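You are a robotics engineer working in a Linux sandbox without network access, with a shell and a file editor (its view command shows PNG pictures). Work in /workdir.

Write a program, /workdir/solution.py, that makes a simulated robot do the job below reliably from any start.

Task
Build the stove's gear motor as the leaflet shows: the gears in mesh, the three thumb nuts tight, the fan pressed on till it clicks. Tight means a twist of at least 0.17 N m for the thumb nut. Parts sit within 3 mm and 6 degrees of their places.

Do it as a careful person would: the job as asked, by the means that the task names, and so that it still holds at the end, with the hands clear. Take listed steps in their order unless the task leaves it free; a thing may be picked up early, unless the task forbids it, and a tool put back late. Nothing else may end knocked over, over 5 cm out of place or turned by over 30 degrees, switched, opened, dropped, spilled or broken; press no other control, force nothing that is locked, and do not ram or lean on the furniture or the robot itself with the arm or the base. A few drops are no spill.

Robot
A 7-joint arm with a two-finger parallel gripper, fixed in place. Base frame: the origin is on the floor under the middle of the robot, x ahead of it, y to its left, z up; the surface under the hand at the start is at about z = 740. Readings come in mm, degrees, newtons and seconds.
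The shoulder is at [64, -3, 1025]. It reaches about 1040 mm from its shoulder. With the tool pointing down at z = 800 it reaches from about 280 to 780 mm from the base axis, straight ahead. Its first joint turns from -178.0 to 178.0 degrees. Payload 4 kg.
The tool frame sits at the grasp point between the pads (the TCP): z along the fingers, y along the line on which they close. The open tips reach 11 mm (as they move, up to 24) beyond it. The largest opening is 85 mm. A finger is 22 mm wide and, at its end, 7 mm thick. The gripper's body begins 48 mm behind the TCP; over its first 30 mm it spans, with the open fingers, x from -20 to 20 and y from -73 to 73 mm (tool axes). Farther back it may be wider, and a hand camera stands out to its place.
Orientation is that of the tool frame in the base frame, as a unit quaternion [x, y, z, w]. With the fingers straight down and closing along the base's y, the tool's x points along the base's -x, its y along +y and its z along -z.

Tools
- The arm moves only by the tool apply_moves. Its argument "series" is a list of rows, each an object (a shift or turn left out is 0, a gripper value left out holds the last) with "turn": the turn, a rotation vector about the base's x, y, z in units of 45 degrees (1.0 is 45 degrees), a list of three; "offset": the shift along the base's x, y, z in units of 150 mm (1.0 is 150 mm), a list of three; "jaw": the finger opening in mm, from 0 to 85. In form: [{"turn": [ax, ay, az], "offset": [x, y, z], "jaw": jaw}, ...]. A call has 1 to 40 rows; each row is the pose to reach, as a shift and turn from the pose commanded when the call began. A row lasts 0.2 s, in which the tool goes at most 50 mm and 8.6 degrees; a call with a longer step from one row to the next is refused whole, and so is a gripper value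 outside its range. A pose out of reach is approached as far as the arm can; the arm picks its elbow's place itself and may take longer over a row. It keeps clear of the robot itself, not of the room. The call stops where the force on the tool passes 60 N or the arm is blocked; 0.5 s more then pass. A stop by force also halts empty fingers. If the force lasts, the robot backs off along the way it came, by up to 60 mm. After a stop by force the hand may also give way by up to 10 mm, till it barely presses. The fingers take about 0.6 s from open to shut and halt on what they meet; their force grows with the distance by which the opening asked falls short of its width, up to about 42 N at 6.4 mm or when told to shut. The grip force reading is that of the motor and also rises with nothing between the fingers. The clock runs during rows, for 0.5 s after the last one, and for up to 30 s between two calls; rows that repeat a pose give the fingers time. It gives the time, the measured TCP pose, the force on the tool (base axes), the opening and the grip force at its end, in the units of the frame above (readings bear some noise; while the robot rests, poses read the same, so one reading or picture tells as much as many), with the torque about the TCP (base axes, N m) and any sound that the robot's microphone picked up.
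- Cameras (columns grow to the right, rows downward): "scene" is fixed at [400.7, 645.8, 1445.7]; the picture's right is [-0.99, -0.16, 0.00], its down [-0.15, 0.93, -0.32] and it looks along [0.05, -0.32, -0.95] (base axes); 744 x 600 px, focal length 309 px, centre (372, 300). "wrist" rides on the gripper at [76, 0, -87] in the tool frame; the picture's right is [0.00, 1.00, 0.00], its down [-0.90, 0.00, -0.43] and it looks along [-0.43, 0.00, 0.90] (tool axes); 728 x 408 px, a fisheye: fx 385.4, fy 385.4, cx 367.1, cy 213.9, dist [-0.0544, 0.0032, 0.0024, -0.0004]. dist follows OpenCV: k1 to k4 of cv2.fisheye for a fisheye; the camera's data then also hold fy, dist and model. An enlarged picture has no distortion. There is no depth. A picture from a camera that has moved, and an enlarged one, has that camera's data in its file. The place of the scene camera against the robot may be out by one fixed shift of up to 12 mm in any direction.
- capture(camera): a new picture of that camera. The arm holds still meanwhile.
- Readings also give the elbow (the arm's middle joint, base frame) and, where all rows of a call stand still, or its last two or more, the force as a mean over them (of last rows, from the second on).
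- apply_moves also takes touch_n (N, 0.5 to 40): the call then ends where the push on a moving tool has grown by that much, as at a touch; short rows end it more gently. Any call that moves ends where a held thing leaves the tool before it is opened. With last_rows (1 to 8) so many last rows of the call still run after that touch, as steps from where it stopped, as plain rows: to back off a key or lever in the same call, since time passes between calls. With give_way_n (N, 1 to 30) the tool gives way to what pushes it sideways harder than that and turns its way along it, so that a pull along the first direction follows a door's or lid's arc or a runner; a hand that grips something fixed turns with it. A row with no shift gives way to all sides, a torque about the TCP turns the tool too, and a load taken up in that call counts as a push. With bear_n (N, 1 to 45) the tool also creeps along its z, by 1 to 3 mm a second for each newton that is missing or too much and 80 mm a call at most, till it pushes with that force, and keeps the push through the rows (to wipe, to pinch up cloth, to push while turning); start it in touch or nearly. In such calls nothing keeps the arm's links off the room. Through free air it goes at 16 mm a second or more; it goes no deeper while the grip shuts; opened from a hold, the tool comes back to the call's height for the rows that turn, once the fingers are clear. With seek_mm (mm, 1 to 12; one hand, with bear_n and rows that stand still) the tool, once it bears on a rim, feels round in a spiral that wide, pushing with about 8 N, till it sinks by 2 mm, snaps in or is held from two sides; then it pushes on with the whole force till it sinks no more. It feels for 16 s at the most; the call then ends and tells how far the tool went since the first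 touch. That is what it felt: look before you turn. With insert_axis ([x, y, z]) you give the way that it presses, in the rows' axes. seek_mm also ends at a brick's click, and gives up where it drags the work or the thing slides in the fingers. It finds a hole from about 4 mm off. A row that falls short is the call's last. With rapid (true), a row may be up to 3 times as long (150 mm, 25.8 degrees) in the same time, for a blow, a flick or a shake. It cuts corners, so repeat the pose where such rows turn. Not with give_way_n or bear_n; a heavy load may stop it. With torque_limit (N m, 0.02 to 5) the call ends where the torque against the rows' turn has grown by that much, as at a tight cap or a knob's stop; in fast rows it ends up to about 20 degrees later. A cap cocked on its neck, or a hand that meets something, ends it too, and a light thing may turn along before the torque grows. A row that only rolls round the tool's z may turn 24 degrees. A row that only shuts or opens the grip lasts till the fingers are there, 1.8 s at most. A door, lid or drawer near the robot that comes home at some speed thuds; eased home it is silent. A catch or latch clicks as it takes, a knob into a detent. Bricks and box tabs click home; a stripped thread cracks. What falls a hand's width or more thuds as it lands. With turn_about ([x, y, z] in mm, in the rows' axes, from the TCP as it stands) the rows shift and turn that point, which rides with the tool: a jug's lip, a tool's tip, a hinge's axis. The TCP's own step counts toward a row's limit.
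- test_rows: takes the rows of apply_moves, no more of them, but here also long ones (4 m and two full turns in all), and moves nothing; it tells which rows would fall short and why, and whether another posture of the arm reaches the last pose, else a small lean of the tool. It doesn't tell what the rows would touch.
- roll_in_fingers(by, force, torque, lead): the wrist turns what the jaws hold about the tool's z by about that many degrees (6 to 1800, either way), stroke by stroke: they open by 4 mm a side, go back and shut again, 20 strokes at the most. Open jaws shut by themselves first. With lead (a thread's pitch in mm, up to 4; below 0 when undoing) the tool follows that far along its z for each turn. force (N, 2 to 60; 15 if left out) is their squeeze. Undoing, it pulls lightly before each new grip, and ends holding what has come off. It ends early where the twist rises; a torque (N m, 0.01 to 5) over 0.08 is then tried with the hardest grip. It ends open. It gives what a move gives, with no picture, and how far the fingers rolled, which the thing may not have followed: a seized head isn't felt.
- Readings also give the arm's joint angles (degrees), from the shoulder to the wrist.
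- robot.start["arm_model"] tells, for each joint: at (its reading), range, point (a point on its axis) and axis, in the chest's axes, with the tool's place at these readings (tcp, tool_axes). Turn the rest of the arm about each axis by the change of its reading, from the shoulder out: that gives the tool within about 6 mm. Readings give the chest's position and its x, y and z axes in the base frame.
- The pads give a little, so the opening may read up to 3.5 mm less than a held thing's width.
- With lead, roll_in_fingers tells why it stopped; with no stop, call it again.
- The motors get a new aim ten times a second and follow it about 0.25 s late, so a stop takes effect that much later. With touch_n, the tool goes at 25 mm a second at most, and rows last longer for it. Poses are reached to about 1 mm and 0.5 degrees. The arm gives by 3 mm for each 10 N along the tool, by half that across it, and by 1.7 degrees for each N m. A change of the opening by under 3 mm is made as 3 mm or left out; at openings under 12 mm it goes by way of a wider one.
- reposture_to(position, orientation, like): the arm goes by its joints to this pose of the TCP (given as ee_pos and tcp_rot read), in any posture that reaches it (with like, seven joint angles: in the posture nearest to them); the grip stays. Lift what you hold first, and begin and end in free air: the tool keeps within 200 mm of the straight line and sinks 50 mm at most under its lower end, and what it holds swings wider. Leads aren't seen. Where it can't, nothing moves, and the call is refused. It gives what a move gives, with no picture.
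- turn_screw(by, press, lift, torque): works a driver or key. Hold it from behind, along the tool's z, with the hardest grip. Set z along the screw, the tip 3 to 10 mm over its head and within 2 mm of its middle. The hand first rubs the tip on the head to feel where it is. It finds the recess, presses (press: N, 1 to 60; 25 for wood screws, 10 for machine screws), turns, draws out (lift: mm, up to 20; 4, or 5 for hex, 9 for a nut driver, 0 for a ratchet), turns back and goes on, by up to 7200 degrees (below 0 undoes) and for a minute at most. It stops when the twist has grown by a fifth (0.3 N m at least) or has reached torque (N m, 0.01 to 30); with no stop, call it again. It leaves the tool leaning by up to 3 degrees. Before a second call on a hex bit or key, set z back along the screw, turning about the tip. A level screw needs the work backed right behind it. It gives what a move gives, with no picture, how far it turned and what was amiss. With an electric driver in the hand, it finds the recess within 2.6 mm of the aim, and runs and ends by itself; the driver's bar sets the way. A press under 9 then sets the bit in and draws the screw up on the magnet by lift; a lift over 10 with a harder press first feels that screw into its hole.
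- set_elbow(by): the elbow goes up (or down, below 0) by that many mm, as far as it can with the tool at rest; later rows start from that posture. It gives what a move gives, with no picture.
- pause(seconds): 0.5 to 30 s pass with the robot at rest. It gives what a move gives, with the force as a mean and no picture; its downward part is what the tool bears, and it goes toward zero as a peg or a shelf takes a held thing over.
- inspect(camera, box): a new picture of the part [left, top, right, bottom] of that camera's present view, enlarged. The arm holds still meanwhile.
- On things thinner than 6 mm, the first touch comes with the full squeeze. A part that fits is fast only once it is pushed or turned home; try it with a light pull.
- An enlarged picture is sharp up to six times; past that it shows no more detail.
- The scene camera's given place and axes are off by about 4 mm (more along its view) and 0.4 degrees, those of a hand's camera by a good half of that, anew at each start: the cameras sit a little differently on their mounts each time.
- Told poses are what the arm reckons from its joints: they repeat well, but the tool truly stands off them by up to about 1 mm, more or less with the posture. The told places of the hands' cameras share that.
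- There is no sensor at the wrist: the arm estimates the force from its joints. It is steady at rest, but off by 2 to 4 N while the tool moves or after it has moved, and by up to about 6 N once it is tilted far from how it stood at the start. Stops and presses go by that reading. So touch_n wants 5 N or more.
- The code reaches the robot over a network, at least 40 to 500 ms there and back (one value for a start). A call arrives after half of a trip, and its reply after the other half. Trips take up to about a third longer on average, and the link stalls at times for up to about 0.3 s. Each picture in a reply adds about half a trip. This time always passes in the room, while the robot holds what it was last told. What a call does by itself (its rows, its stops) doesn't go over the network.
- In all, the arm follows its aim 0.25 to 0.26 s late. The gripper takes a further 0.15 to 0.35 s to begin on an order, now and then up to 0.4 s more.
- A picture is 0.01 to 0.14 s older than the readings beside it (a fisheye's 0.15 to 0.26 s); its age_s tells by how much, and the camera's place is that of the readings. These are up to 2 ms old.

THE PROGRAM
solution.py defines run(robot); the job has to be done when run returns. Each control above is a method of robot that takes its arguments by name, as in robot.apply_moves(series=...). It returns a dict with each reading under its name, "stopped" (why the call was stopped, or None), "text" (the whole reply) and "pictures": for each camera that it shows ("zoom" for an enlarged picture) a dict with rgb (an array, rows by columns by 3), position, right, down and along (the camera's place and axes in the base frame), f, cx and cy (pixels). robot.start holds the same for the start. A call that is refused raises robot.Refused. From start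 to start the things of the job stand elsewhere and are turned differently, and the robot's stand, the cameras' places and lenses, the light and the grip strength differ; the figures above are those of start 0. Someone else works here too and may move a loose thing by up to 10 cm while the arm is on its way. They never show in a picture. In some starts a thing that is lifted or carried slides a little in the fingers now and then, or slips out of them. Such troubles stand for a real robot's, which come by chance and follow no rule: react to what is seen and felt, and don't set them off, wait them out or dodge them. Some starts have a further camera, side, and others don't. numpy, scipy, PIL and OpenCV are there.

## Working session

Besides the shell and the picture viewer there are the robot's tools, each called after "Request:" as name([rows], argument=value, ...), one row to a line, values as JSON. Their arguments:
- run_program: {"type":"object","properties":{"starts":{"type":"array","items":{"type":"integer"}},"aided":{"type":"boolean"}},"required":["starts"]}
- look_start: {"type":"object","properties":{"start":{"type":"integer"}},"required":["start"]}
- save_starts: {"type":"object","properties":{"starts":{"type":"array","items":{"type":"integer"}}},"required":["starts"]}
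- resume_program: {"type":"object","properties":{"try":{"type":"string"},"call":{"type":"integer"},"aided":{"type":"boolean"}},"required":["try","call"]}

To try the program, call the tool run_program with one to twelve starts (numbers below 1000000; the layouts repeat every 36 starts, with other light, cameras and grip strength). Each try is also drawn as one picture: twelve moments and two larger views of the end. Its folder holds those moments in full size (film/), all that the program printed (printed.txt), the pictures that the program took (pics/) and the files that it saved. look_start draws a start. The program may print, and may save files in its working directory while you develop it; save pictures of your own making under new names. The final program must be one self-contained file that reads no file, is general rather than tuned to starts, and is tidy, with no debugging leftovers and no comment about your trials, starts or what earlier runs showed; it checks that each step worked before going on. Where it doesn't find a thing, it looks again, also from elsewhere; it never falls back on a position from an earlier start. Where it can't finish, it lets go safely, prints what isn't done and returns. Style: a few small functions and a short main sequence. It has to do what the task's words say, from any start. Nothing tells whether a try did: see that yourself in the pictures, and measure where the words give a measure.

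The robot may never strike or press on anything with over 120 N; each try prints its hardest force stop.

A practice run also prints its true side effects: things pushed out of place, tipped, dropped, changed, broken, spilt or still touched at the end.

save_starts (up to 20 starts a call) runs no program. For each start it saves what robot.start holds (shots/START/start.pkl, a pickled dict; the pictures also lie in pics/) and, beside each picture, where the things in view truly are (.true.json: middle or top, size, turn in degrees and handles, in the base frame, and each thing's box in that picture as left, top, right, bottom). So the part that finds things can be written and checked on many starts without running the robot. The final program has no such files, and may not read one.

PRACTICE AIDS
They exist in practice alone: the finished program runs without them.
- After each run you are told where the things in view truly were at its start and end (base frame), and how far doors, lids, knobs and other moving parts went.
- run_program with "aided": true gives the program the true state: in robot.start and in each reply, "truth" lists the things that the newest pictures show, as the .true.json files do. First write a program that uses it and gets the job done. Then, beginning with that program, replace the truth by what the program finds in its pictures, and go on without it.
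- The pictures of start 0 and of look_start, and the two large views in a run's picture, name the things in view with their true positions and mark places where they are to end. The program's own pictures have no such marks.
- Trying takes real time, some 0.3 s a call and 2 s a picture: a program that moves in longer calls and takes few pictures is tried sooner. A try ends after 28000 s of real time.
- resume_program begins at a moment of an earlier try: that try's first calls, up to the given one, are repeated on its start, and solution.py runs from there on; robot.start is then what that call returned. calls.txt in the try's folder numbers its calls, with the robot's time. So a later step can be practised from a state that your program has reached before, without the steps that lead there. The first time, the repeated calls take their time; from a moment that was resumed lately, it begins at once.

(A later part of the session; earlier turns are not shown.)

```bash
cd /workdir; wc -l src/*; cat src/2*.py src/3*.py | head -520
```

```text
   96 src/10_math.py
   89 src/20_shape.py
  158 src/30_models.py
  218 src/40_view.py
  201 src/50_spot.py
  171 src/60_arm.py
  163 src/70_plan.py
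  568 src/80_job.py
 1664 total

# ---------------------------------------------------------------- shapes

class Shape:
    """Upright rods (x, y, radius, foot, top) and blocks (x0, x1, y0, y1, z0, z1) with their edges.

    rings (x, y, radius, z) and paths (lists of corners) are further edges on them;
    cores are rods that hide what is behind them but show no clean edge themselves;
    fringes are rods that neither hide nor show, round teeth and blades.
    """

    def __init__(self, rods=(), blocks=(), rings=(), paths=(), cores=(), fringes=(), pitch=1.5):
        self.pitch = pitch
        self.shafts = np.array(rods, float).reshape(-1, 5)
        self.rods = np.array([*rods, *cores], float).reshape(-1, 5)
        self.bulk = np.array([*rods, *cores, *fringes], float).reshape(-1, 5)
        self.blocks = np.array(blocks, float).reshape(-1, 3, 2)
        rims = [(x, y, r, z) for x, y, r, *ends in rods for z in ends]
        lines = [pair for path in paths for pair in zip(path, path[1:])]
        for block in self.blocks:
            corners = np.array(list(itertools.product(*block)))
            lines += [(a, b) for a, b in itertools.combinations(corners, 2) if (a != b).sum() == 1]
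        pieces = [self.ring(*ring) for ring in [*rims, *rings]] + [self.line(*pair) for pair in lines]
        self.points, self.tangents = map(np.vstack, zip(*pieces))
        self.hull = np.vstack([self.points, self.bulk[:, [0, 1, 3]], self.bulk[:, [0, 1, 4]],
                               *[self.ring(x, y, r, z)[0] for x, y, r, *ends in [*cores, *fringes] for z in ends]])
        self.low, self.high = self.hull.min(0), self.hull.max(0)

    def ring(self, x, y, r, z):
        a = np.linspace(0, 2 * np.pi, max(12, int(2 * np.pi * r / self.pitch)), endpoint=False)
        c, s = np.cos(a), np.sin(a)
        return np.c_[x + r * c, y + r * s, z + 0 * a], np.c_[-s, c, 0 * a]

    def line(self, a, b):
        a, b = np.asarray(a, float), np.asarray(b, float)
        n = max(1, int(np.linalg.norm(b - a) / self.pitch))
        return a + np.outer((np.arange(n) + 0.5) / n, b - a), np.tile(unit(b - a), (n, 1))

    def distance(self, points):
        """How far each point is from the nearest solid; below zero inside."""
        p = points[:, None]
        rods = np.stack([np.linalg.norm(p[..., :2] - self.bulk[:, :2], axis=2) - self.bulk[:, 2],
                         np.maximum(self.bulk[:, 3] - p[..., 2], p[..., 2] - self.bulk[:, 4])], 2)
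        blocks = np.maximum(self.blocks[..., 0] - p, p - self.blocks[..., 1])
        return np.hstack([np.linalg.norm(d.clip(0), axis=2) + d.max(2).clip(None, 0) for d in (rods, blocks)]).min(1)

    def nearest(self, points):
        """How near any of the points comes, up to 30 mm."""
        close = points[((points > self.low - 30) & (points < self.high + 30)).all(1)]
        return min(30, self.distance(close).min()) if len(close) else 30

    def hides(self, points, eye, skin=-0.15):
        """Which points have one of the solids, grown by skin, between them and the eye."""
        p, d = points[:, None], (eye - points)[:, None] + 1e-9
        a, b = (self.blocks[..., 0] - skin - p) / d, (self.blocks[..., 1] + skin - p) / d
        by_block = np.minimum(a, b).max(2).clip(0) < np.maximum(a, b).min(2).clip(None, 1)
        q, flat = p[..., :2] - self.rods[:, :2], (d[..., :2] ** 2).sum(2)
        mid = -(q * d[..., :2]).sum(2) / flat
        half = np.sqrt((mid ** 2 - ((q ** 2).sum(2) - (self.rods[:, 2] + skin) ** 2) / flat).clip(0))
        a, b = (self.rods[:, 3] - skin - p[..., 2]) / d[..., 2], (self.rods[:, 4] + skin - p[..., 2]) / d[..., 2]
        enter = np.maximum(mid - half, np.minimum(a, b)).clip(0)
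        leave = np.minimum(mid + half, np.maximum(a, b)).clip(None, 1)
        return by_block.any(1) | (enter < leave).any(1)

    def edges(self, eye, every=1):
        """The edge points that show from the eye, with their tangents."""
        pieces = [(self.points, self.tangents)]
        for x, y, r, foot, top in self.shafts:
            away = np.hypot(eye[0] - x, eye[1] - y)
            if away > 1.5 * r:
                for side in (-1, 1):
                    a = np.arctan2(eye[1] - y, eye[0] - x) + side * np.arccos(r / away)
                    xy = (x + r * np.cos(a), y + r * np.sin(a))
                    pieces.append(self.line((*xy, foot), (*xy, top)))
        points, tangents = (np.vstack(piece)[::every] for piece in zip(*pieces))
        shown = ~self.hides(points, eye)
        return points[shown], tangents[shown]


def clearance(shape, pose, things):
    """How near the shape, at that pose, comes to the table or to one of the things (shape, pose)."""
    points = carry(pose, shape.hull)
    low, high = points.min(0) - 30, points.max(0) + 30
    gaps = [points[:, 2].min() - TABLE]
    for other, place in things:
        theirs = carry(place, other.hull)
        if (theirs.max(0) > low).all() and (theirs.min(0) < high).all():
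            gaps += [other.nearest(carry(inverse(place), points)), shape.nearest(carry(inverse(pose), theirs))]
    return min(gaps)

# ---------------------------------------------------------------- the things

class Kind:
    """A kind of part, in a frame with z along its axis and the origin at its foot.

    period is the turn about z after which it looks the same (0 if round); tint tells which colours it may have
    at the points of its flesh; sketch, how its outline is simplified for a rough search.
    """

    def __init__(self, name, spec, tint, flesh, period=0, flips=False, sketch=None):
        self.name, self.tint, self.flesh, self.period, self.flips = name, tint, np.array(flesh, float), period, flips
        self.shape = Shape(**spec)
        self.middle = (self.shape.low + self.shape.high) / 2 * ((1, 1, 1) if period == 360 else Z)
        self.size = 2 * np.linalg.norm(self.shape.hull - self.middle, axis=1).max()
        self.sketch = Shape(**{**spec, **(sketch or {})}, pitch=self.size / 14)

    def attitudes(self, most_tilt, step=15):
        """Turns that cover the ways in which it may lie."""
        return [turn(heading(azimuth) * lean) @ turn(Z * yaw)
                for lean in range(0, min(most_tilt, 90 if self.flips else 180) + 1, step)
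                for azimuth in np.linspace(0, 360, max(1, round(360 * np.sin(np.radians(lean)) / step)), endpoint=False)
                for yaw in range(0, max(int(self.period), 1), 10)]

    def flipped(self, pose):
        return pose @ shift(*2 * self.middle) @ turn(X * 180)

    def phases(self, pose):
        """The pose, and for a gear also the one half a tooth on."""
        return [pose, pose @ turn(Z * self.period / 2)] if 0 < self.period < 20 else [pose]

    def apart(self, a, b):
        """About how far (mm) its surface lies apart in the two poses."""
        lean = angle(a[:3, 2], b[:3, 2])
        spin = self.period and abs((angle_about(a[:3, 0], b[:3, 0], a[:3, 2]) + self.period / 2) % self.period - self.period / 2)
        turned = (min(lean, 180 - lean) if self.flips else lean) + spin
        return np.linalg.norm(carry(a, self.middle) - carry(b, self.middle)) + np.radians(turned) * self.size / 2


def circle(radius, z, n=12):
    return [heading(a) * radius + Z * z for a in np.arange(n) * 360 / n]


def gear(name, tint, flesh, teeth, root, face, hub, top, end, pinion):
    """A toothed wheel with a hub above its face, whose end shows a ring (radius, z), and a pinion or stub below."""
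    under = face - 6.5
    flanks = [carry(turn(Z * a), [(root + 0.3, 0.8 * side, z), (root + 3.3, 0.35 * side, z + inward)])
              for a in np.arange(teeth) * 360 / teeth for side in (-1, 1) for z, inward in ((face - 0.5, -0.2), (under + 0.4, 0.2))]
    rings = [(0, 0, root, face - 0.5), (0, 0, root, under + 0.5), (0, 0, *end), (0, 0, hub, 0), (0, 0, end[0] - 0.2, 0)]
    cores = [(0, 0, root - 0.3, under + 0.2, face - 0.2), (0, 0, hub - 0.3, 0, under + 0.2)]
    spec = dict(rods=[(0, 0, hub, face, top)], cores=[*cores, (0, 0, root + 3.5, under + 0.7, face - 1.2)], paths=flanks,
                rings=rings, fringes=[(0, 0, root + 3.5, under, face), (0, 0, pinion, 0, under)])
    sketch = dict(paths=(), cores=cores, rings=[*rings[:1], *rings[2:], (0, 0, root + 1.5, under + 2)])
    return Kind(name, spec, tint, flesh, 360 / teeth, sketch=sketch)


def black(r, g, b):
    return (np.maximum(r, b) < 105) | (r < 150) & (b > r)


def blue(r, g, b):
    return b > 1.15 * r + 5


def red(r, g, b):
    return (r > 1.5 * g) & (g < 1.35 * b + 15)


def grey(r, g, b):
    return (r < 1.15 * b + 5) & (g < 1.2 * r + 8)


def green(r, g, b):
    return (g + 6 > 1.08 * (r + 6)) & (g > b)


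def wooden(r, g, b):
    return (r > g) & (g + 6 > 1.05 * (b + 6)) | (r > 244)


def golden(r, g, b):
    return (b < 0.45 * r) | (g > 0.94 * r) & (b < 0.75 * r)


POSTS, MOTOR = (36.2, 72.45), 105.7
STUDS = [(-44, 0, 66.7), (MOTOR, 44, 102), (MOTOR, -44, 102)]

BUSH = Kind("bush", dict(rods=[(0, 0, 9, 0, 7.6), (0, 0, 11.9, 7.6, 14)], rings=[(0, 0, 7.05, 14.45), (0, 0, 6.3, 0)]),
            golden, circle(9.5, 14) + circle(7.5, 0))
OUTPUT = gear("output gear", grey, circle(16, 17) + [Z * z for z in range(30, 80, 10)], 36, 24.9, 19.6, 6, 78.6, (4.2, 80.4), 6)
BRASS = gear("brass gear", golden, circle(16, 14), 36, 25, 15.8, 7, 35.3, (3.7, 35.6), 10.4)
NYLON = gear("nylon gear", grey, circle(15, 13), 34, 23.7, 14.6, 6.9, 26, (3.3, 26.3), 10.4)
SLEEVE = Kind("sleeve", dict(rods=[(0, 0, 7.9, 0.2, 50.3)], rings=[(0, 0, 4.3, 50.6), (0, 0, 4.3, -0.1)]),
              black, [p for z in range(5, 50, 10) for p in circle(4, z, 4)], flips=True)
TOP = Kind("top plate", dict(
    blocks=[(-56, 89.1, -17, 17, 0, 7.4), (89.1, 129.65, -54.8, 54.8, 0, 7.4),
            (89.1, 129.65, 17.45, 25.6, 7.4, 13.75), (89.1, 129.65, -25.6, -17.45, 7.4, 13.75)],
    rods=[(MOTOR, y, 2.25, 13.75, 20) for y in (-21.8, 21.8)],
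    rings=[*[(x, y, 3.4, 7.5) for x, y, _ in STUDS], *[(x, 0, 3.4, 7.5) for x in POSTS], (0, 0, 6.4, 7.5), (MOTOR, 0, 11, 7.5)]),
    grey, [(x, y, 8) for x in range(-40, 90, 20) for y in (-10, 10)] + [(x, y, 8) for x in (95, 120) for y in (-40, 40)], 360)
ROTOR = Kind("rotor", dict(
    rods=[(0, 0, 2.96, 70.1, 78.45), (0, 0, 3.96, 52.9, 70.1), (0, 0, 13, 34.6, 51.55), (0, 0, 13, 28.2, 31.7)],
    cores=[(0, 0, 11, 31.7, 34.6), (0, 0, 10.3, 20.8, 28.2), (0, 0, 4.5, 0, 20.8)], fringes=[(0, 0, 9, 0, 9)],
    rings=[(0, 0, 11.8, 52.9), (0, 0, 13, 36.8), (0, 0, 1.95, 79.4), (0, 0, 10.3, 20.8)]),
    grey, circle(8, 50, 6) + circle(8, 38, 6) + circle(8, 26, 6) + [Z * 4, Z * 60])
COIL = Kind("coil", dict(
    blocks=[(-18.95, 19.9, -28.9, 28.9, 0.2, 17.7), (19.9, 40.7, 17.15, 28.9, 0.2, 17.7), (19.9, 40.7, -28.9, -17.15, 0.2, 17.7),
            (22, 48, 15.35, 17.15, -4.7, 23.3), (22, 48, -17.15, -15.35, -4.7, 23.3)],
    cores=[(35, y, 10, -2, 21) for y in (-6, 6)], rings=[(0, 0, 14, 17.8), (0, 21.6, 3.15, 17.8), (0, -21.6, 3.15, 17.8)]),
    black, [(x, y, z) for x in (-12, 12, 32) for y in (-23, 23) for z in (4, 15)], 360)
BRIDGE = Kind("bridge", dict(blocks=[(-9.9, 9.9, -52.85, 52.85, 26.8, 34.3)],
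                             rods=[(0, 44, 8.95, 0, 26.8), (0, -44, 8.95, 0, 26.8), (0, 0, 8.15, 34.3, 38.2)],
                             rings=[(0, 44, 3.6, 34.35), (0, -44, 3.6, 34.35), (0, 0, 4.9, 38.45)]),
              blue, [(x, y, 31) for x in (-6, 6) for y in (-48, -32, -18, 18, 32, 48)] + [(0, 44, 10), (0, -44, 10)], 180)
NUT = Kind("nut", dict(rods=[(0, 0, 8, 0, 5), (0, 0, 12.45, 5, 14.1)], rings=[(0, 0, 3.35, 14.3), (0, 0, 3.5, 0)]),
           golden, circle(9, 14) + circle(9, 7))
FAN = Kind("fan", dict(rods=[(0, 0, 8, 10.5, 18.6)], cores=[(0, 0, 7, 0, 10.5)],
                       rings=[(0, 0, 7, 19.8)], fringes=[(0, 0, 23.3, 0.5, 7.3)],
                       paths=[carry(turn(Z * a), [(6.5, -1.85, 2), (22.5, -8.3, 0.8), (22.4, 8.7, 6.9), (6.5, 2.1, 7)])
                              for a in range(0, 360, 60)]), red, circle(17, 4, 6) + circle(4, 18, 4), 60)

BOARD, PLATE = TABLE + 12, TABLE + 24
LEVELS = TABLE, BOARD, PLATE
BASE = Shape(
    rods=[(0, 0, 12.85, 0, 7.45), (POSTS[0], 0, 5.9, 0, 13.75), (POSTS[1], 0, 5.9, 0, 22.75), (POSTS[0], 0, 2.92, 13.75, 55.5),
          (POSTS[1], 0, 2.92, 22.75, 55.5), *[(x, y, 2.92, 0, top - 1.5) for x, y, top in STUDS]],
    blocks=[(-58, 131.9, -56, 56, -4.5, -1.8)], fringes=[(x, y, 3, 0, top) for x, y, top in STUDS],
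    rings=[(0, 0, 9.45, 7.45), *[(x, y, 5.55, 1) for x in (-46, 66) for y in (-46, 46)]], pitch=2)
BASE_MIDDLE = 37.0
PLINTH = Shape(blocks=[(-80, 154, -70, 70, -24, -6), (-57, 131, -55, 55, -6, 0)],
               fringes=[(x, y, 6, 0, 4) for x in (-46, 66) for y in (-46, 46)], pitch=3)
PEG_BOARD = Shape(
    blocks=[(-129.5, 129.5, -104, 104, -12, 0)],
    rods=[(-85, 47.8, 13.9, 0, 14.5), (101.8, -58, 17.9, 0, 29.5), (-99.5, -58, 5, 0, 8), (-0.5, 47.8, 2.2, 0, 12),
          (85, 47.8, 2.2, 0, 12), *[(x, -58, 2.2, 0, 12) for x in (-50, -2, 46)]],
    rings=[(-85, 47.8, 6.5, 14.5), (101.8, -58, 10.9, 29.5)], pitch=2.5)
PARTS_BOARD = Shape(
    blocks=[(-139, 139, -139.5, 139.5, -12, 0), (-121, -76, -44, -36, 0, 8), (-121, -76, -88, -80, 0, 8),
            (-102.5, -93, 48, 100, 0, 12)],
    rods=[(-6.4, y, 2.2, 0, 12) for y in (-18, -106)], pitch=2.5)
LEAFLET = Shape(blocks=[(-205, 205, 0, 3, 0, 300)], pitch=3)
LEAFLET_LEAN = turn(X * -28)

# Where the pads may take each kind: the point between them, the azimuths of the hand, the width, how far the tips pass it.
HOLDS = {
    BUSH: [((0, 0, 11), [0], 24, (6, 2.5, 1)), ((0, 0, 3.7), [0], 18, (5, 2.5))],
    OUTPUT: [*[((0, 0, z), [0], 12, (14, 5)) for z in (45, 60)], ((0, 0, 16.4), [0], 57, (8, 4))],
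    BRASS: [((0, 0, 27), [0], 14, (8, 4)), ((0, 0, 12.5), [0], 57, (8, 4))],
    NYLON: [((0, 0, 21.5), [0], 14, (4.5, 2.5)), ((0, 0, 11.5), [0], 54.5, (8, 4))],
    SLEEVE: [((0, 0, z), [0], 16, (7, 4)) for z in (42, 30)],
    TOP: [((66, 0, 3.7), [0, 180], 34, (6.7, 3.7, 2, 0)),
          *[((109.4, y, 3.7), [90, 270], 40.6, (6.7, 3.7, 2, 0)) for y in (-42, 42)]],
    ROTOR: [((0, 0, 43), [0], 26, (8, 4)), ((0, 0, 62), [0], 8, (6, 3)), ((0, 0, 15), [0], 9, (6, 3))],
    COIL: [((22, 0, 9), [0, 180], 58, (7, 4)), *[((10.9, y, 9), [90, 270], 59.7, (2.5, -3)) for y in (-26, 26)]],
    BRIDGE: [((0, 0, 30.5), [90, 270], 20, (5, 3)), *[((0, 44, z), [0, 180], 18, (4, 2)) for z in (11, 7)]],
    NUT: [((0, 0, 9.7), [0], 25, (6, 3, 1))],
    FAN: [((0, 0, 15), [0], 16, (5, 2.5)), ((0, 0, 4), [0], 46.6, (6, 2.5))],
}
```

```bash
cd /workdir; cat src/10_math.py src/60_arm.py src/70_plan.py
```

```text
"""Builds the stove's gear motor.

The hand camera surveys the table, and edge models of the parts are fitted to its pictures. In the leaflet's order,
each part is then taken (and stood up first, if need be), sighted in the fingers, lowered onto its seat by touch,
pressed home or tightened, and looked at again. A part that slips or has been moved is looked for afresh.
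"""
import contextlib
import copy
import functools
import itertools

import cv2
import numpy as np
from numpy.lib.stride_tricks import sliding_window_view
from scipy import linalg, ndimage
from scipy.spatial.transform import Rotation


class Trouble(Exception):
    """A step did not work."""


# ---------------------------------------------------------------- frames (mm, degrees)

X, Y, Z = np.eye(3)
TABLE = 740.0


def unit(v):
    return v / np.maximum(np.linalg.norm(v, axis=-1, keepdims=True), 1e-12)


def frame(rot=np.eye(3), at=(0, 0, 0)):
    pose = np.eye(4)
    pose[:3, :3], pose[:3, 3] = rot, at
    return pose


def shift(x, y, z):
    return frame(at=(x, y, z))


def turn(rotvec):
    return frame(cv2.Rodrigues(np.radians(np.asarray(rotvec, float)))[0])


def inverse(pose):
    return frame(pose[:3, :3].T, -pose[:3, :3].T @ pose[:3, 3])


def carry(pose, points):
    return np.asarray(points, float) @ pose[:3, :3].T + pose[:3, 3]


def moved(pose, by):
    return shift(*by) @ pose


def nudged(pose, x):
    """The pose shifted by x[:3] and turned by x[3:6] along its own axes."""
    return pose @ frame(turn(x[3:6])[:3, :3], x[:3])


def turn_between(a, b):
    """The rotation vector, in the outer frame, that takes pose a's axes to pose b's."""
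    return Rotation.from_matrix(b[:3, :3] @ a[:3, :3].T).as_rotvec(degrees=True)


def angle(a, b):
    return np.degrees(np.arccos(np.clip(unit(a) @ unit(b), -1, 1)))


def tilt(pose):
    return angle(pose[:3, 2], Z)


def angle_about(a, b, axis):
    return np.degrees(np.arctan2(np.cross(a, b) @ axis, a @ b - (a @ axis) * (b @ axis)))


def swing(a, b):
    """The least turn that takes direction a to direction b."""
    axis = np.cross(a, b)
    if np.linalg.norm(axis) < 1e-9:
        axis = np.cross(a, X if abs(a[0]) < 0.9 else Y)
    return turn(unit(axis) * angle(a, b))


def heading(azimuth, elevation=0.0):
    a, e = np.radians([azimuth, elevation])
    return np.array([np.cos(a) * np.cos(e), np.sin(a) * np.cos(e), np.sin(e)])


def bearing(v):
    return np.degrees(np.arctan2(v[1], v[0]))


# ---------------------------------------------------------------- the arm

SHOULDER, UPPER_ARM, FOREARM, HAND = np.array([60.0, 0, 1025]), 420.8, 314.4, 309.5
REACH = 730
TOOL_DOWN = turn(X * 180)
CAMERA = shift(75.7, 0, -87) @ turn(Y * -25.5) @ turn(Z * 90)


def finger_tip(jaw):
    return np.sqrt(57 ** 2 - (jaw / 2 - 5.2) ** 2) - 32.4


def fingers(jaw):
    """Blocks round the two fingers and their slanting links at that opening, in the tool frame."""
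    y, tip = jaw / 2, finger_tip(jaw)
    wide, back = np.linspace((y + 34, tip - 57), (63.5 + jaw / 6, -62 - 0.29 * jaw), 4).T
    links = [(-14, 14, y, wide[i + 1], back[i + 1] if i < 2 else -99, back[i]) for i in range(3)]
    one = np.array([(-11, 11, y, y + 8, tip - 7, tip), (-11, 11, y, y + 13, tip - 40, tip - 7),
                    (-17, 17, y, y + 33, tip - 57, tip - 40), (-20, 20, y, y + 15, -88, tip - 57), *links])
    return np.vstack([one, one[:, [0, 1, 3, 2, 4, 5]] * (1, 1, -1, -1, 1, 1)])


@functools.lru_cache
def gripper(*jaws):
    """The hand, with its fingers at each of these openings, in the tool frame."""
    body = [(-20, 20, -43, 43, -106, -49), (-56, -32, -19, 19, -125, -87), (36, 64, -22, 22, -131, -105),
            (64, 100, -22, 22, -119, -86), (30, 80, -44, 44, -171, -141)]
    return Shape(blocks=np.vstack([*map(fingers, jaws), body]), rods=[(0, 0, 40, -150, -106), (0, 0, 46, -350, -150)], pitch=6)


def posture(pose):
    """The joint angles, elbow up, that reach a pose with ease, or None."""
    z = pose[:3, 2]
    wrist = pose[:3, 3] - HAND * z - SHOULDER
    span = np.linalg.norm(wrist)
    if not 275 < span < REACH + 0.1 or np.hypot(*wrist[:2]) < 170:
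        return None
    azimuth = bearing(wrist)
    bend = np.arccos((span ** 2 - UPPER_ARM ** 2 - FOREARM ** 2) / (2 * UPPER_ARM * FOREARM))
    lean = angle(wrist, Z) - np.degrees(np.arctan2(FOREARM * np.sin(bend), UPPER_ARM + FOREARM * np.cos(bend)))
    forearm = heading(azimuth, 90 - lean - np.degrees(bend))
    hinge = unit(np.cross(forearm, z))
    joints = np.array([azimuth, lean, 0, np.degrees(bend), angle_about(heading(azimuth + 90), hinge, -forearm),
                       angle(forearm, z), angle_about(hinge, -pose[:3, 1], -z)])
    return joints if 14 < joints[5] < 112 and abs(joints[4]) < 100 and abs(joints[6]) < 160 else None


def to_swept(pose, roll):
    """A pose as the wrist's bearing, radius and height, the tool's lean and its twist (the one nearest to roll)."""
    wrist = pose[:3, 3] - HAND * pose[:3, 2] - SHOULDER
    local = turn(-Z * bearing(wrist)) @ pose
    lean = swing(-Z, local[:3, 2])
    twist = bearing((inverse(lean) @ local)[:3, 0])
    return np.array([bearing(wrist), np.hypot(*wrist[:2]), wrist[2], *turn_between(np.eye(4), lean)[:2],
                     roll + (twist - roll + 180) % 360 - 180])


def from_swept(s):
    radius = min(s[1], np.sqrt(REACH ** 2 - s[2] ** 2))
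    pose = turn(Z * s[0]) @ turn((s[3], s[4], 0)) @ turn(Z * s[5]) @ TOOL_DOWN
    return moved(pose, SHOULDER + heading(s[0]) * radius + Z * s[2] + HAND * pose[:3, 2])


def between(a, b, share):
    pose = turn(turn_between(a, b) * share) @ a
    pose[:3, 3] = a[:3, 3] + share * (b[:3, 3] - a[:3, 3])
    return pose


def paced(path, mm, degrees):
    """Poses along the path, at most so far apart, that ease in and out."""
    cost = [max(np.linalg.norm(b[:3, 3] - a[:3, 3]) / mm, np.linalg.norm(turn_between(a, b)) / degrees) + 1e-6
            for a, b in zip(path, path[1:])]
    marks = np.r_[0, np.cumsum(cost)]
    steps = np.r_[0.3, 0.7, np.ones(int(max(0, np.ceil(marks[-1] - 2)))), 0.7, 0.3] if marks[-1] > 0.5 else np.ones(1)
    places = np.interp(np.cumsum(steps) / steps.sum() * marks[-1], marks, np.arange(len(path)))
    return [between(path[i], path[i + 1], p - i) for p in places for i in [min(int(p), len(path) - 2)]]


class Arm:
    """The robot's controls in terms of poses, with the latest readings."""

    def __init__(self, robot):
        self.robot, self.reply, self.heard = robot, robot.start, []
        self.lens, self.mount, self.gains = robot.start["pictures"]["wrist"], np.eye(4), np.ones(3)

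    @property
    def pose(self):
        return frame(Rotation.from_quat(self.reply["tcp_rot"]).as_matrix(), self.reply["ee_pos"])

    @property
    def jaw(self):
        return self.reply["grip_width"]

    @property
    def holds(self):
        return self.jaw > 3 and self.reply["grasp_force"] > 15

    def call(self, control, **arguments):
        try:
            self.reply = getattr(self.robot, control)(**arguments)
        except self.robot.Refused as refusal:
            raise Trouble(f"{control} was refused: {refusal}") from None
        self.heard += [sound for sound in ("snap", "click") if sound in self.reply["text"]]
        return self.reply

    def rows(self, poses, jaw=None, **options):
        """Goes through the poses, one to a row. Tells why it stopped early, if it did."""
        for first in range(0, len(poses), 40):
            now = self.pose
            series = [{"offset": ((pose[:3, 3] - now[:3, 3]) / 150).tolist(), "turn": (turn_between(now, pose) / 45).tolist(),
                       **({} if jaw is None else {"jaw": float(np.clip(jaw, 0, 85))})} for pose in poses[first:first + 40]]
            if self.call("apply_moves", series=series, **options)["stopped"]:
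                if "left the tool" in self.reply["stopped"]:
                    raise Trouble("a part slipped from the fingers")
                return self.reply["stopped"]
        return None

    def go(self, *path, mm=40, degrees=7.5, rest=3, **options):
        return self.rows(paced([self.pose, *path], mm, degrees) + [path[-1]] * rest, **options)

    def grip(self, jaw):
        self.rows([self.pose] * 4, jaw=jaw)

    def trim(self, goal, within=0.35):
        """Takes up the play in the joints."""
        for _ in range(4):
            if np.linalg.norm(goal[:3, 3] - self.pose[:3, 3]) < within:
                break
            self.rows([goal] * 3)

    def travel(self, goal, lift_needed, jaw=None, mm=40):
        """Up, round the shoulder and down to the goal; lift_needed(pose) tells how much too low a pose is."""
        joints = posture(goal)
        if joints is None:
            raise Trouble("a pose is out of reach")
        start, end = to_swept(self.pose, self.reply["joint angles"][6]), to_swept(goal, joints[6])
        swept = np.linspace(start, end, 3 + int((abs(end - start) / (2, 20, 20, 6, 6, 12)).max()))
        for _ in range(2):
            lifts = [lift_needed(from_swept(s)) for s in swept]
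            swept[:, 2] += ndimage.uniform_filter1d(ndimage.maximum_filter1d(lifts, 7), 3, output=float)
        up, down = ([from_swept(s) for s in np.linspace(*ends, 5)] for ends in ((start, swept[0]), (swept[-1], end)))
        over = [from_swept(s) for s in swept]
        stopped = (self.rows(paced(up, mm / 2, 7.5)) or self.rows(paced(over, mm, 7.5) + over[-1:] * 2, jaw)
                   or self.rows(paced(down, mm / 2, 7.5) + [goal] * 3, touch_n=16))
        if stopped or np.linalg.norm(self.pose[:3, 3] - goal[:3, 3]) > 8:
            log('   short by', self.pose[:3, 3] - goal[:3, 3], turn_between(self.pose, goal), 'joints', self.reply['joint angles'], 'planned', joints, 'F', self.reply['wrist_force'], tail(self))  #dev
            raise Trouble(f"the arm did not get there ({stopped})")

    def picture(self, point, half):
        """An enlarged hand-camera picture of what lies within half (mm) of the point."""
        lens, local = self.lens, carry(inverse(self.pose @ CAMERA), point)
        slant = np.radians(angle(local, Z))
        centre = (lens["cx"], lens["cy"]) + lens["f"] * slant * (1 + lens["dist"][0] * slant ** 2) * unit(local[:2])
        size = np.array(lens["rgb"].shape[1::-1])
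        radius = min(lens["f"] * np.arctan(half / np.linalg.norm(local)), size[1] / 2)
        centre = centre.clip(radius, size - radius)
        box = [int(v) for v in (*(centre - radius), *(centre + radius))]
        zoom = self.robot.inspect(camera="wrist", box=box)["pictures"]["zoom"]
        rgb = np.rint(zoom["rgb"] * self.gains).clip(0, 255).astype(np.uint8)
        in_the_way = [(Shape(blocks=fingers(self.jaw), pitch=50), self.pose)]
        view = View({**zoom, "rgb": rgb, "position": (self.pose @ CAMERA)[:3, 3]}, self.mount, in_the_way); view.tool = self.pose; return view  #dev
        return View({**zoom, "rgb": rgb, "position": (self.pose @ CAMERA)[:3, 3]}, self.mount, in_the_way)


def viewpoints(point, direction, distance):
    """Reachable tool poses from which the hand camera, that far away in that direction, has the point in clear view."""
    camera = moved(swing(Z, -direction), point + direction * distance)
    poses = (camera @ turn(Z * roll) @ turn(X * -9) @ inverse(CAMERA) for roll in range(0, 360, 10))
    return [pose for pose in poses if posture(pose) is not None]

# ---------------------------------------------------------------- planning grips

SPARE = 8  # how much wider than a part the fingers open


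class Grip:
    """A way to hold a part: the tool's pose in the part's frame and the width between the pads.

    The hand leans about the line on which the pads close, and is canted and set aside across it.
    Canted by 90 degrees, it takes the part by its ends.
    """

    def __init__(self, point, azimuth, width, depth, lean=0, cant=0, aside=0, cost=0):
        self.point = np.array(point, float)  #dev
        self.lean, self.cant, self.aside = lean, cant, aside
        self.axis, self.width = heading(azimuth + 90), width + abs(cant) % 90 / 10
        self.cost = cost + abs(lean) / 20 + 0.2 * (lean > 0) + abs(cant) / 5 + abs(aside) / 3
        self.tool = (shift(*point) @ turn(Z * azimuth) @ turn(Y * lean) @ turn(X * cant) @ TOOL_DOWN
                     @ shift(aside, 0, depth - finger_tip(width)))
        self.hand = gripper(self.width + 1, self.width + SPARE)


@functools.lru_cache
def grips(kind):
    """The grips that the part's own shape allows, the best first."""
    ways = [(0, 0), (0, -6), (0, 6)] + [(cant, 0) for cant in (-10, 10, -20, 20) if kind is BRIDGE]
    found = [Grip(point, azimuth, width, depth, lean, cant, aside, 1.2 * rank + 0.5 * shallow)
             for rank, (point, azimuths, width, depths) in enumerate(HOLDS[kind]) for azimuth in azimuths
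             for shallow, depth in enumerate(depths) for lean in np.arange(-180, 180, 7.5) for cant, aside in ways]
    found += [Grip(kind.middle, 0, np.ptp(kind.shape.hull[:, 2]), depth, cant=cant, aside=aside)
              for depth in (4, 0) for cant in (-90, 90) for aside in (0, -6, 6, -8, 8) if kind in (BUSH, SLEEVE, NUT)]
    aloft = shift(0, 0, 2 * TABLE)
    return sorted((grip for grip in found if clearance(grip.hand, aloft @ grip.tool, [(kind.shape, aloft)]) > 0.2),
                  key=lambda grip: grip.cost)


def turnings(kind, pose, flips=False):
    """The poses of a part that are all one to the fingers and to its seat."""
    if kind.period >= 180:
        return [pose @ turn(Z * yaw) for yaw in range(0, 360, kind.period)]
    if tilt(pose) > 3:
        pose = pose @ turn(Z * bearing(pose[2, :3]))
    poses = [pose @ turn(Z * yaw) for yaw in range(0, 360, 15)]
    return poses + [kind.flipped(pose) for pose in poses if flips]


def standoff(kind, pose, grip):
    """The shift of the tool, back from its grip, that takes the fingertips clear above the part."""
    tool = pose @ grip.tool
    overlap = carry(pose, kind.shape.hull)[:, 2].max() - carry(tool, (0, 0, finger_tip(grip.width)))[2]
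    return shift(0, 0, -np.clip((overlap + 14) / -tool[2, 2], 25, 55))


def way_out(tool):
    """Where the open hand draws back to: along its fingers, but level if they lie so flat that they could lift the part."""
    back = -tool[:3, 2]
    return moved(tool, 32 * (back if back[2] > 0.6 else unit(back * (1, 1, 0))))


def within_reach(*poses):
    return all(posture(pose) is not None for pose in poses)


def likeness(a, b):
    """1 for the same pose, fading to 0 as they get 40 mm or 90 degrees apart."""
    return max(0, 1 - np.linalg.norm(a[:3, 3] - b[:3, 3]) / 40 - np.linalg.norm(turn_between(a, b)) / 90)


class Mover:
    """Plans for moving one part."""

    def __init__(self, bench, part):
        self.bench, self.part, self.things = bench, part, bench.things(part)
        sources = turnings(part.kind, part.pose, part.kind.flips)
        self.take = functools.cache(lambda grip: self.best_tool(grip, sources, 35, taking=True))

    def best_tool(self, grip, poses, rise, taking=False):
        """The cost and the tool pose of the easiest way to have that grip on the part at one of the poses."""
        options, best, least_gap = [], (np.inf, None), 1.0 if taking else 0.3
        for pose in poses:
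            tool = pose @ grip.tool
            slope, sideways, far = 180 - tilt(tool), abs(tool[2, 1]), np.linalg.norm(tool[:3, 3] - self.part.middle)
            if (slope < 72 and sideways < 0.55 and within_reach(tool, moved(tool, Z * rise))
                    and within_reach(tool @ standoff(self.part.kind, pose, grip))):
                stale = 2 * sum(likeness(tool, tried) for tried in self.bench.tried)
                options.append((slope / 40 + 3 * sideways + abs(posture(tool)[6]) / 200 + far / 300 + stale, tool))
        for cost, tool in sorted(options, key=lambda option: option[0]):
            if cost < best[0] and carry(tool, grip.hand.hull)[:, 2].min() > TABLE + least_gap:
                gap = clearance(grip.hand, tool, self.things)
                if gap > least_gap and (taking or clearance(grip.hand, way_out(tool), self.things) > least_gap):
                    best = min(best, (cost + max(0, 4 - gap) / 3, tool), key=lambda option: option[0])
        return best

    def plan(self, targets, rise):
        """The best grip, with the tool's poses at both ends, for taking the part to one of targets(grip); or None."""
        least, best = np.inf, None
        for grip in grips(self.part.kind):
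            poses = grip.cost < least and targets(grip)
            if poses and grip.cost + self.take(grip)[0] < least:
                cost, end = self.best_tool(grip, poses, rise)
                if grip.cost + self.take(grip)[0] + cost < least:
                    least, best = grip.cost + self.take(grip)[0] + cost, (grip, self.take(grip)[1], end)
        return best

    def to_seat(self, step):
        seats = turnings(step.kind, self.bench.base @ shift(*step.seat))
        return self.plan(lambda grip: seats if step.allows(grip) else [], step.drop + 16)

    def to_rest(self):
        """A plan for setting the part down in a free place: as nearly upright as the hand can get it, else as it lies."""
        kind, spots = self.part.kind, self.bench.free_spots(self.part)

        @functools.cache
        def placed(rotvec, fall):
            centred = turn(rotvec) @ shift(*-kind.middle)
            standing = moved(centred, -Z * carry(centred, kind.shape.hull)[:, 2].min())
            poses = [shift(*spot) @ turn(Z * yaw) @ standing for spot in spots for yaw in range(0, 360, 30)]
            return [moved(pose, Z * fall) for pose in poses if clearance(kind.shape, moved(pose, Z * 4), self.things) > 3]

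        def righted(left, fall):
            return lambda grip: left <= abs(grip.lean) < left + 70 and placed(tuple(grip.axis * -np.sign(grip.lean) * left), fall)

        def as_it_lies(grip):
            tool = self.take(grip)[1]
            return tool is not None and placed(tuple(turn_between(grip.tool, tool).round(3)), 0)

        tilts = [0] + [left for left in (7.5, *range(15, 180, 15)) if left < tilt(self.part.pose) - 25]
        landings = sorted(itertools.product(tilts, (0, 3, 7)), key=lambda landing: landing[0] + 4 * landing[1])
        ways = [righted(*landing) for landing in landings] + [as_it_lies]
        return next(filter(None, (self.plan(way, 60) for way in ways)), None)

    def slides(self):
        """The shifts that the part could be pushed by, those first that bring it into the open and within easy reach."""
        def drawback(by):
            end = self.part.middle + by
            room = min(shape.distance(carry(inverse(pose), [end + Z * 35]))[0] for shape, pose in self.things)
            return max(np.linalg.norm((end - SHOULDER)[:2]), 700) - 2 * min(room, 80) - np.linalg.norm(by) / 10

        def gap(by):
            return clearance(self.part.kind.shape, moved(self.part.pose, by + Z * 3), self.things)

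        least, azimuths = min(gap(0 * Z), 0) - 0.5, bearing(self.part.pose[:3, 2]) + np.arange(0, 360, 15)
        lanes = [list(itertools.takewhile(lambda by: gap(by) > least, np.outer(range(10, 80, 10), heading(azimuth))))
                 for azimuth in azimuths]
        return sorted((min(lane[1:], key=drawback) for lane in lanes if len(lane) > 1), key=drawback)

    def to_push(self):
        """The path, down behind the part and on, by which the shut fingertips can push it somewhere better; or None."""
        hand, hull = gripper(0), carry(self.part.pose, self.part.kind.shape.hull)
        leans = sorted(itertools.product(range(-60, 61, 20), repeat=2), key=np.linalg.norm)
        for aside, by, lean, twist in itertools.product((0, -7, 7), self.slides(), leans, range(0, 360, 90)):
            tool, way = turn(Z * bearing(by)) @ turn((*lean, 0)) @ turn(Z * twist) @ TOOL_DOWN, unit(by)
            tips = carry(tool, hand.hull[hand.hull[:, 2] > finger_tip(0) - 9])
            tips += (offset := self.part.middle + aside * np.cross(Z, way) - tips.mean(0))
            behind, above = (hull @ way).min() - (tips @ way).max() - 3, hull[:, 2].min() - tips[:, 2].min() + 3
            tool = moved(tool, offset + way * behind + Z * above)
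            path = [tool @ shift(0, 0, -45), tool, moved(tool, by + 3 * way)]
            if (within_reach(*path, path[2] @ shift(0, 0, -45))
                    and all(clearance(hand, pose, self.bench.things()) > 1 for pose in path[1::-1])
                    and all(clearance(hand, between(*path[1:], share), self.things) > 1.5 for share in np.linspace(1, 0, 10))):
                return path
        return None
```

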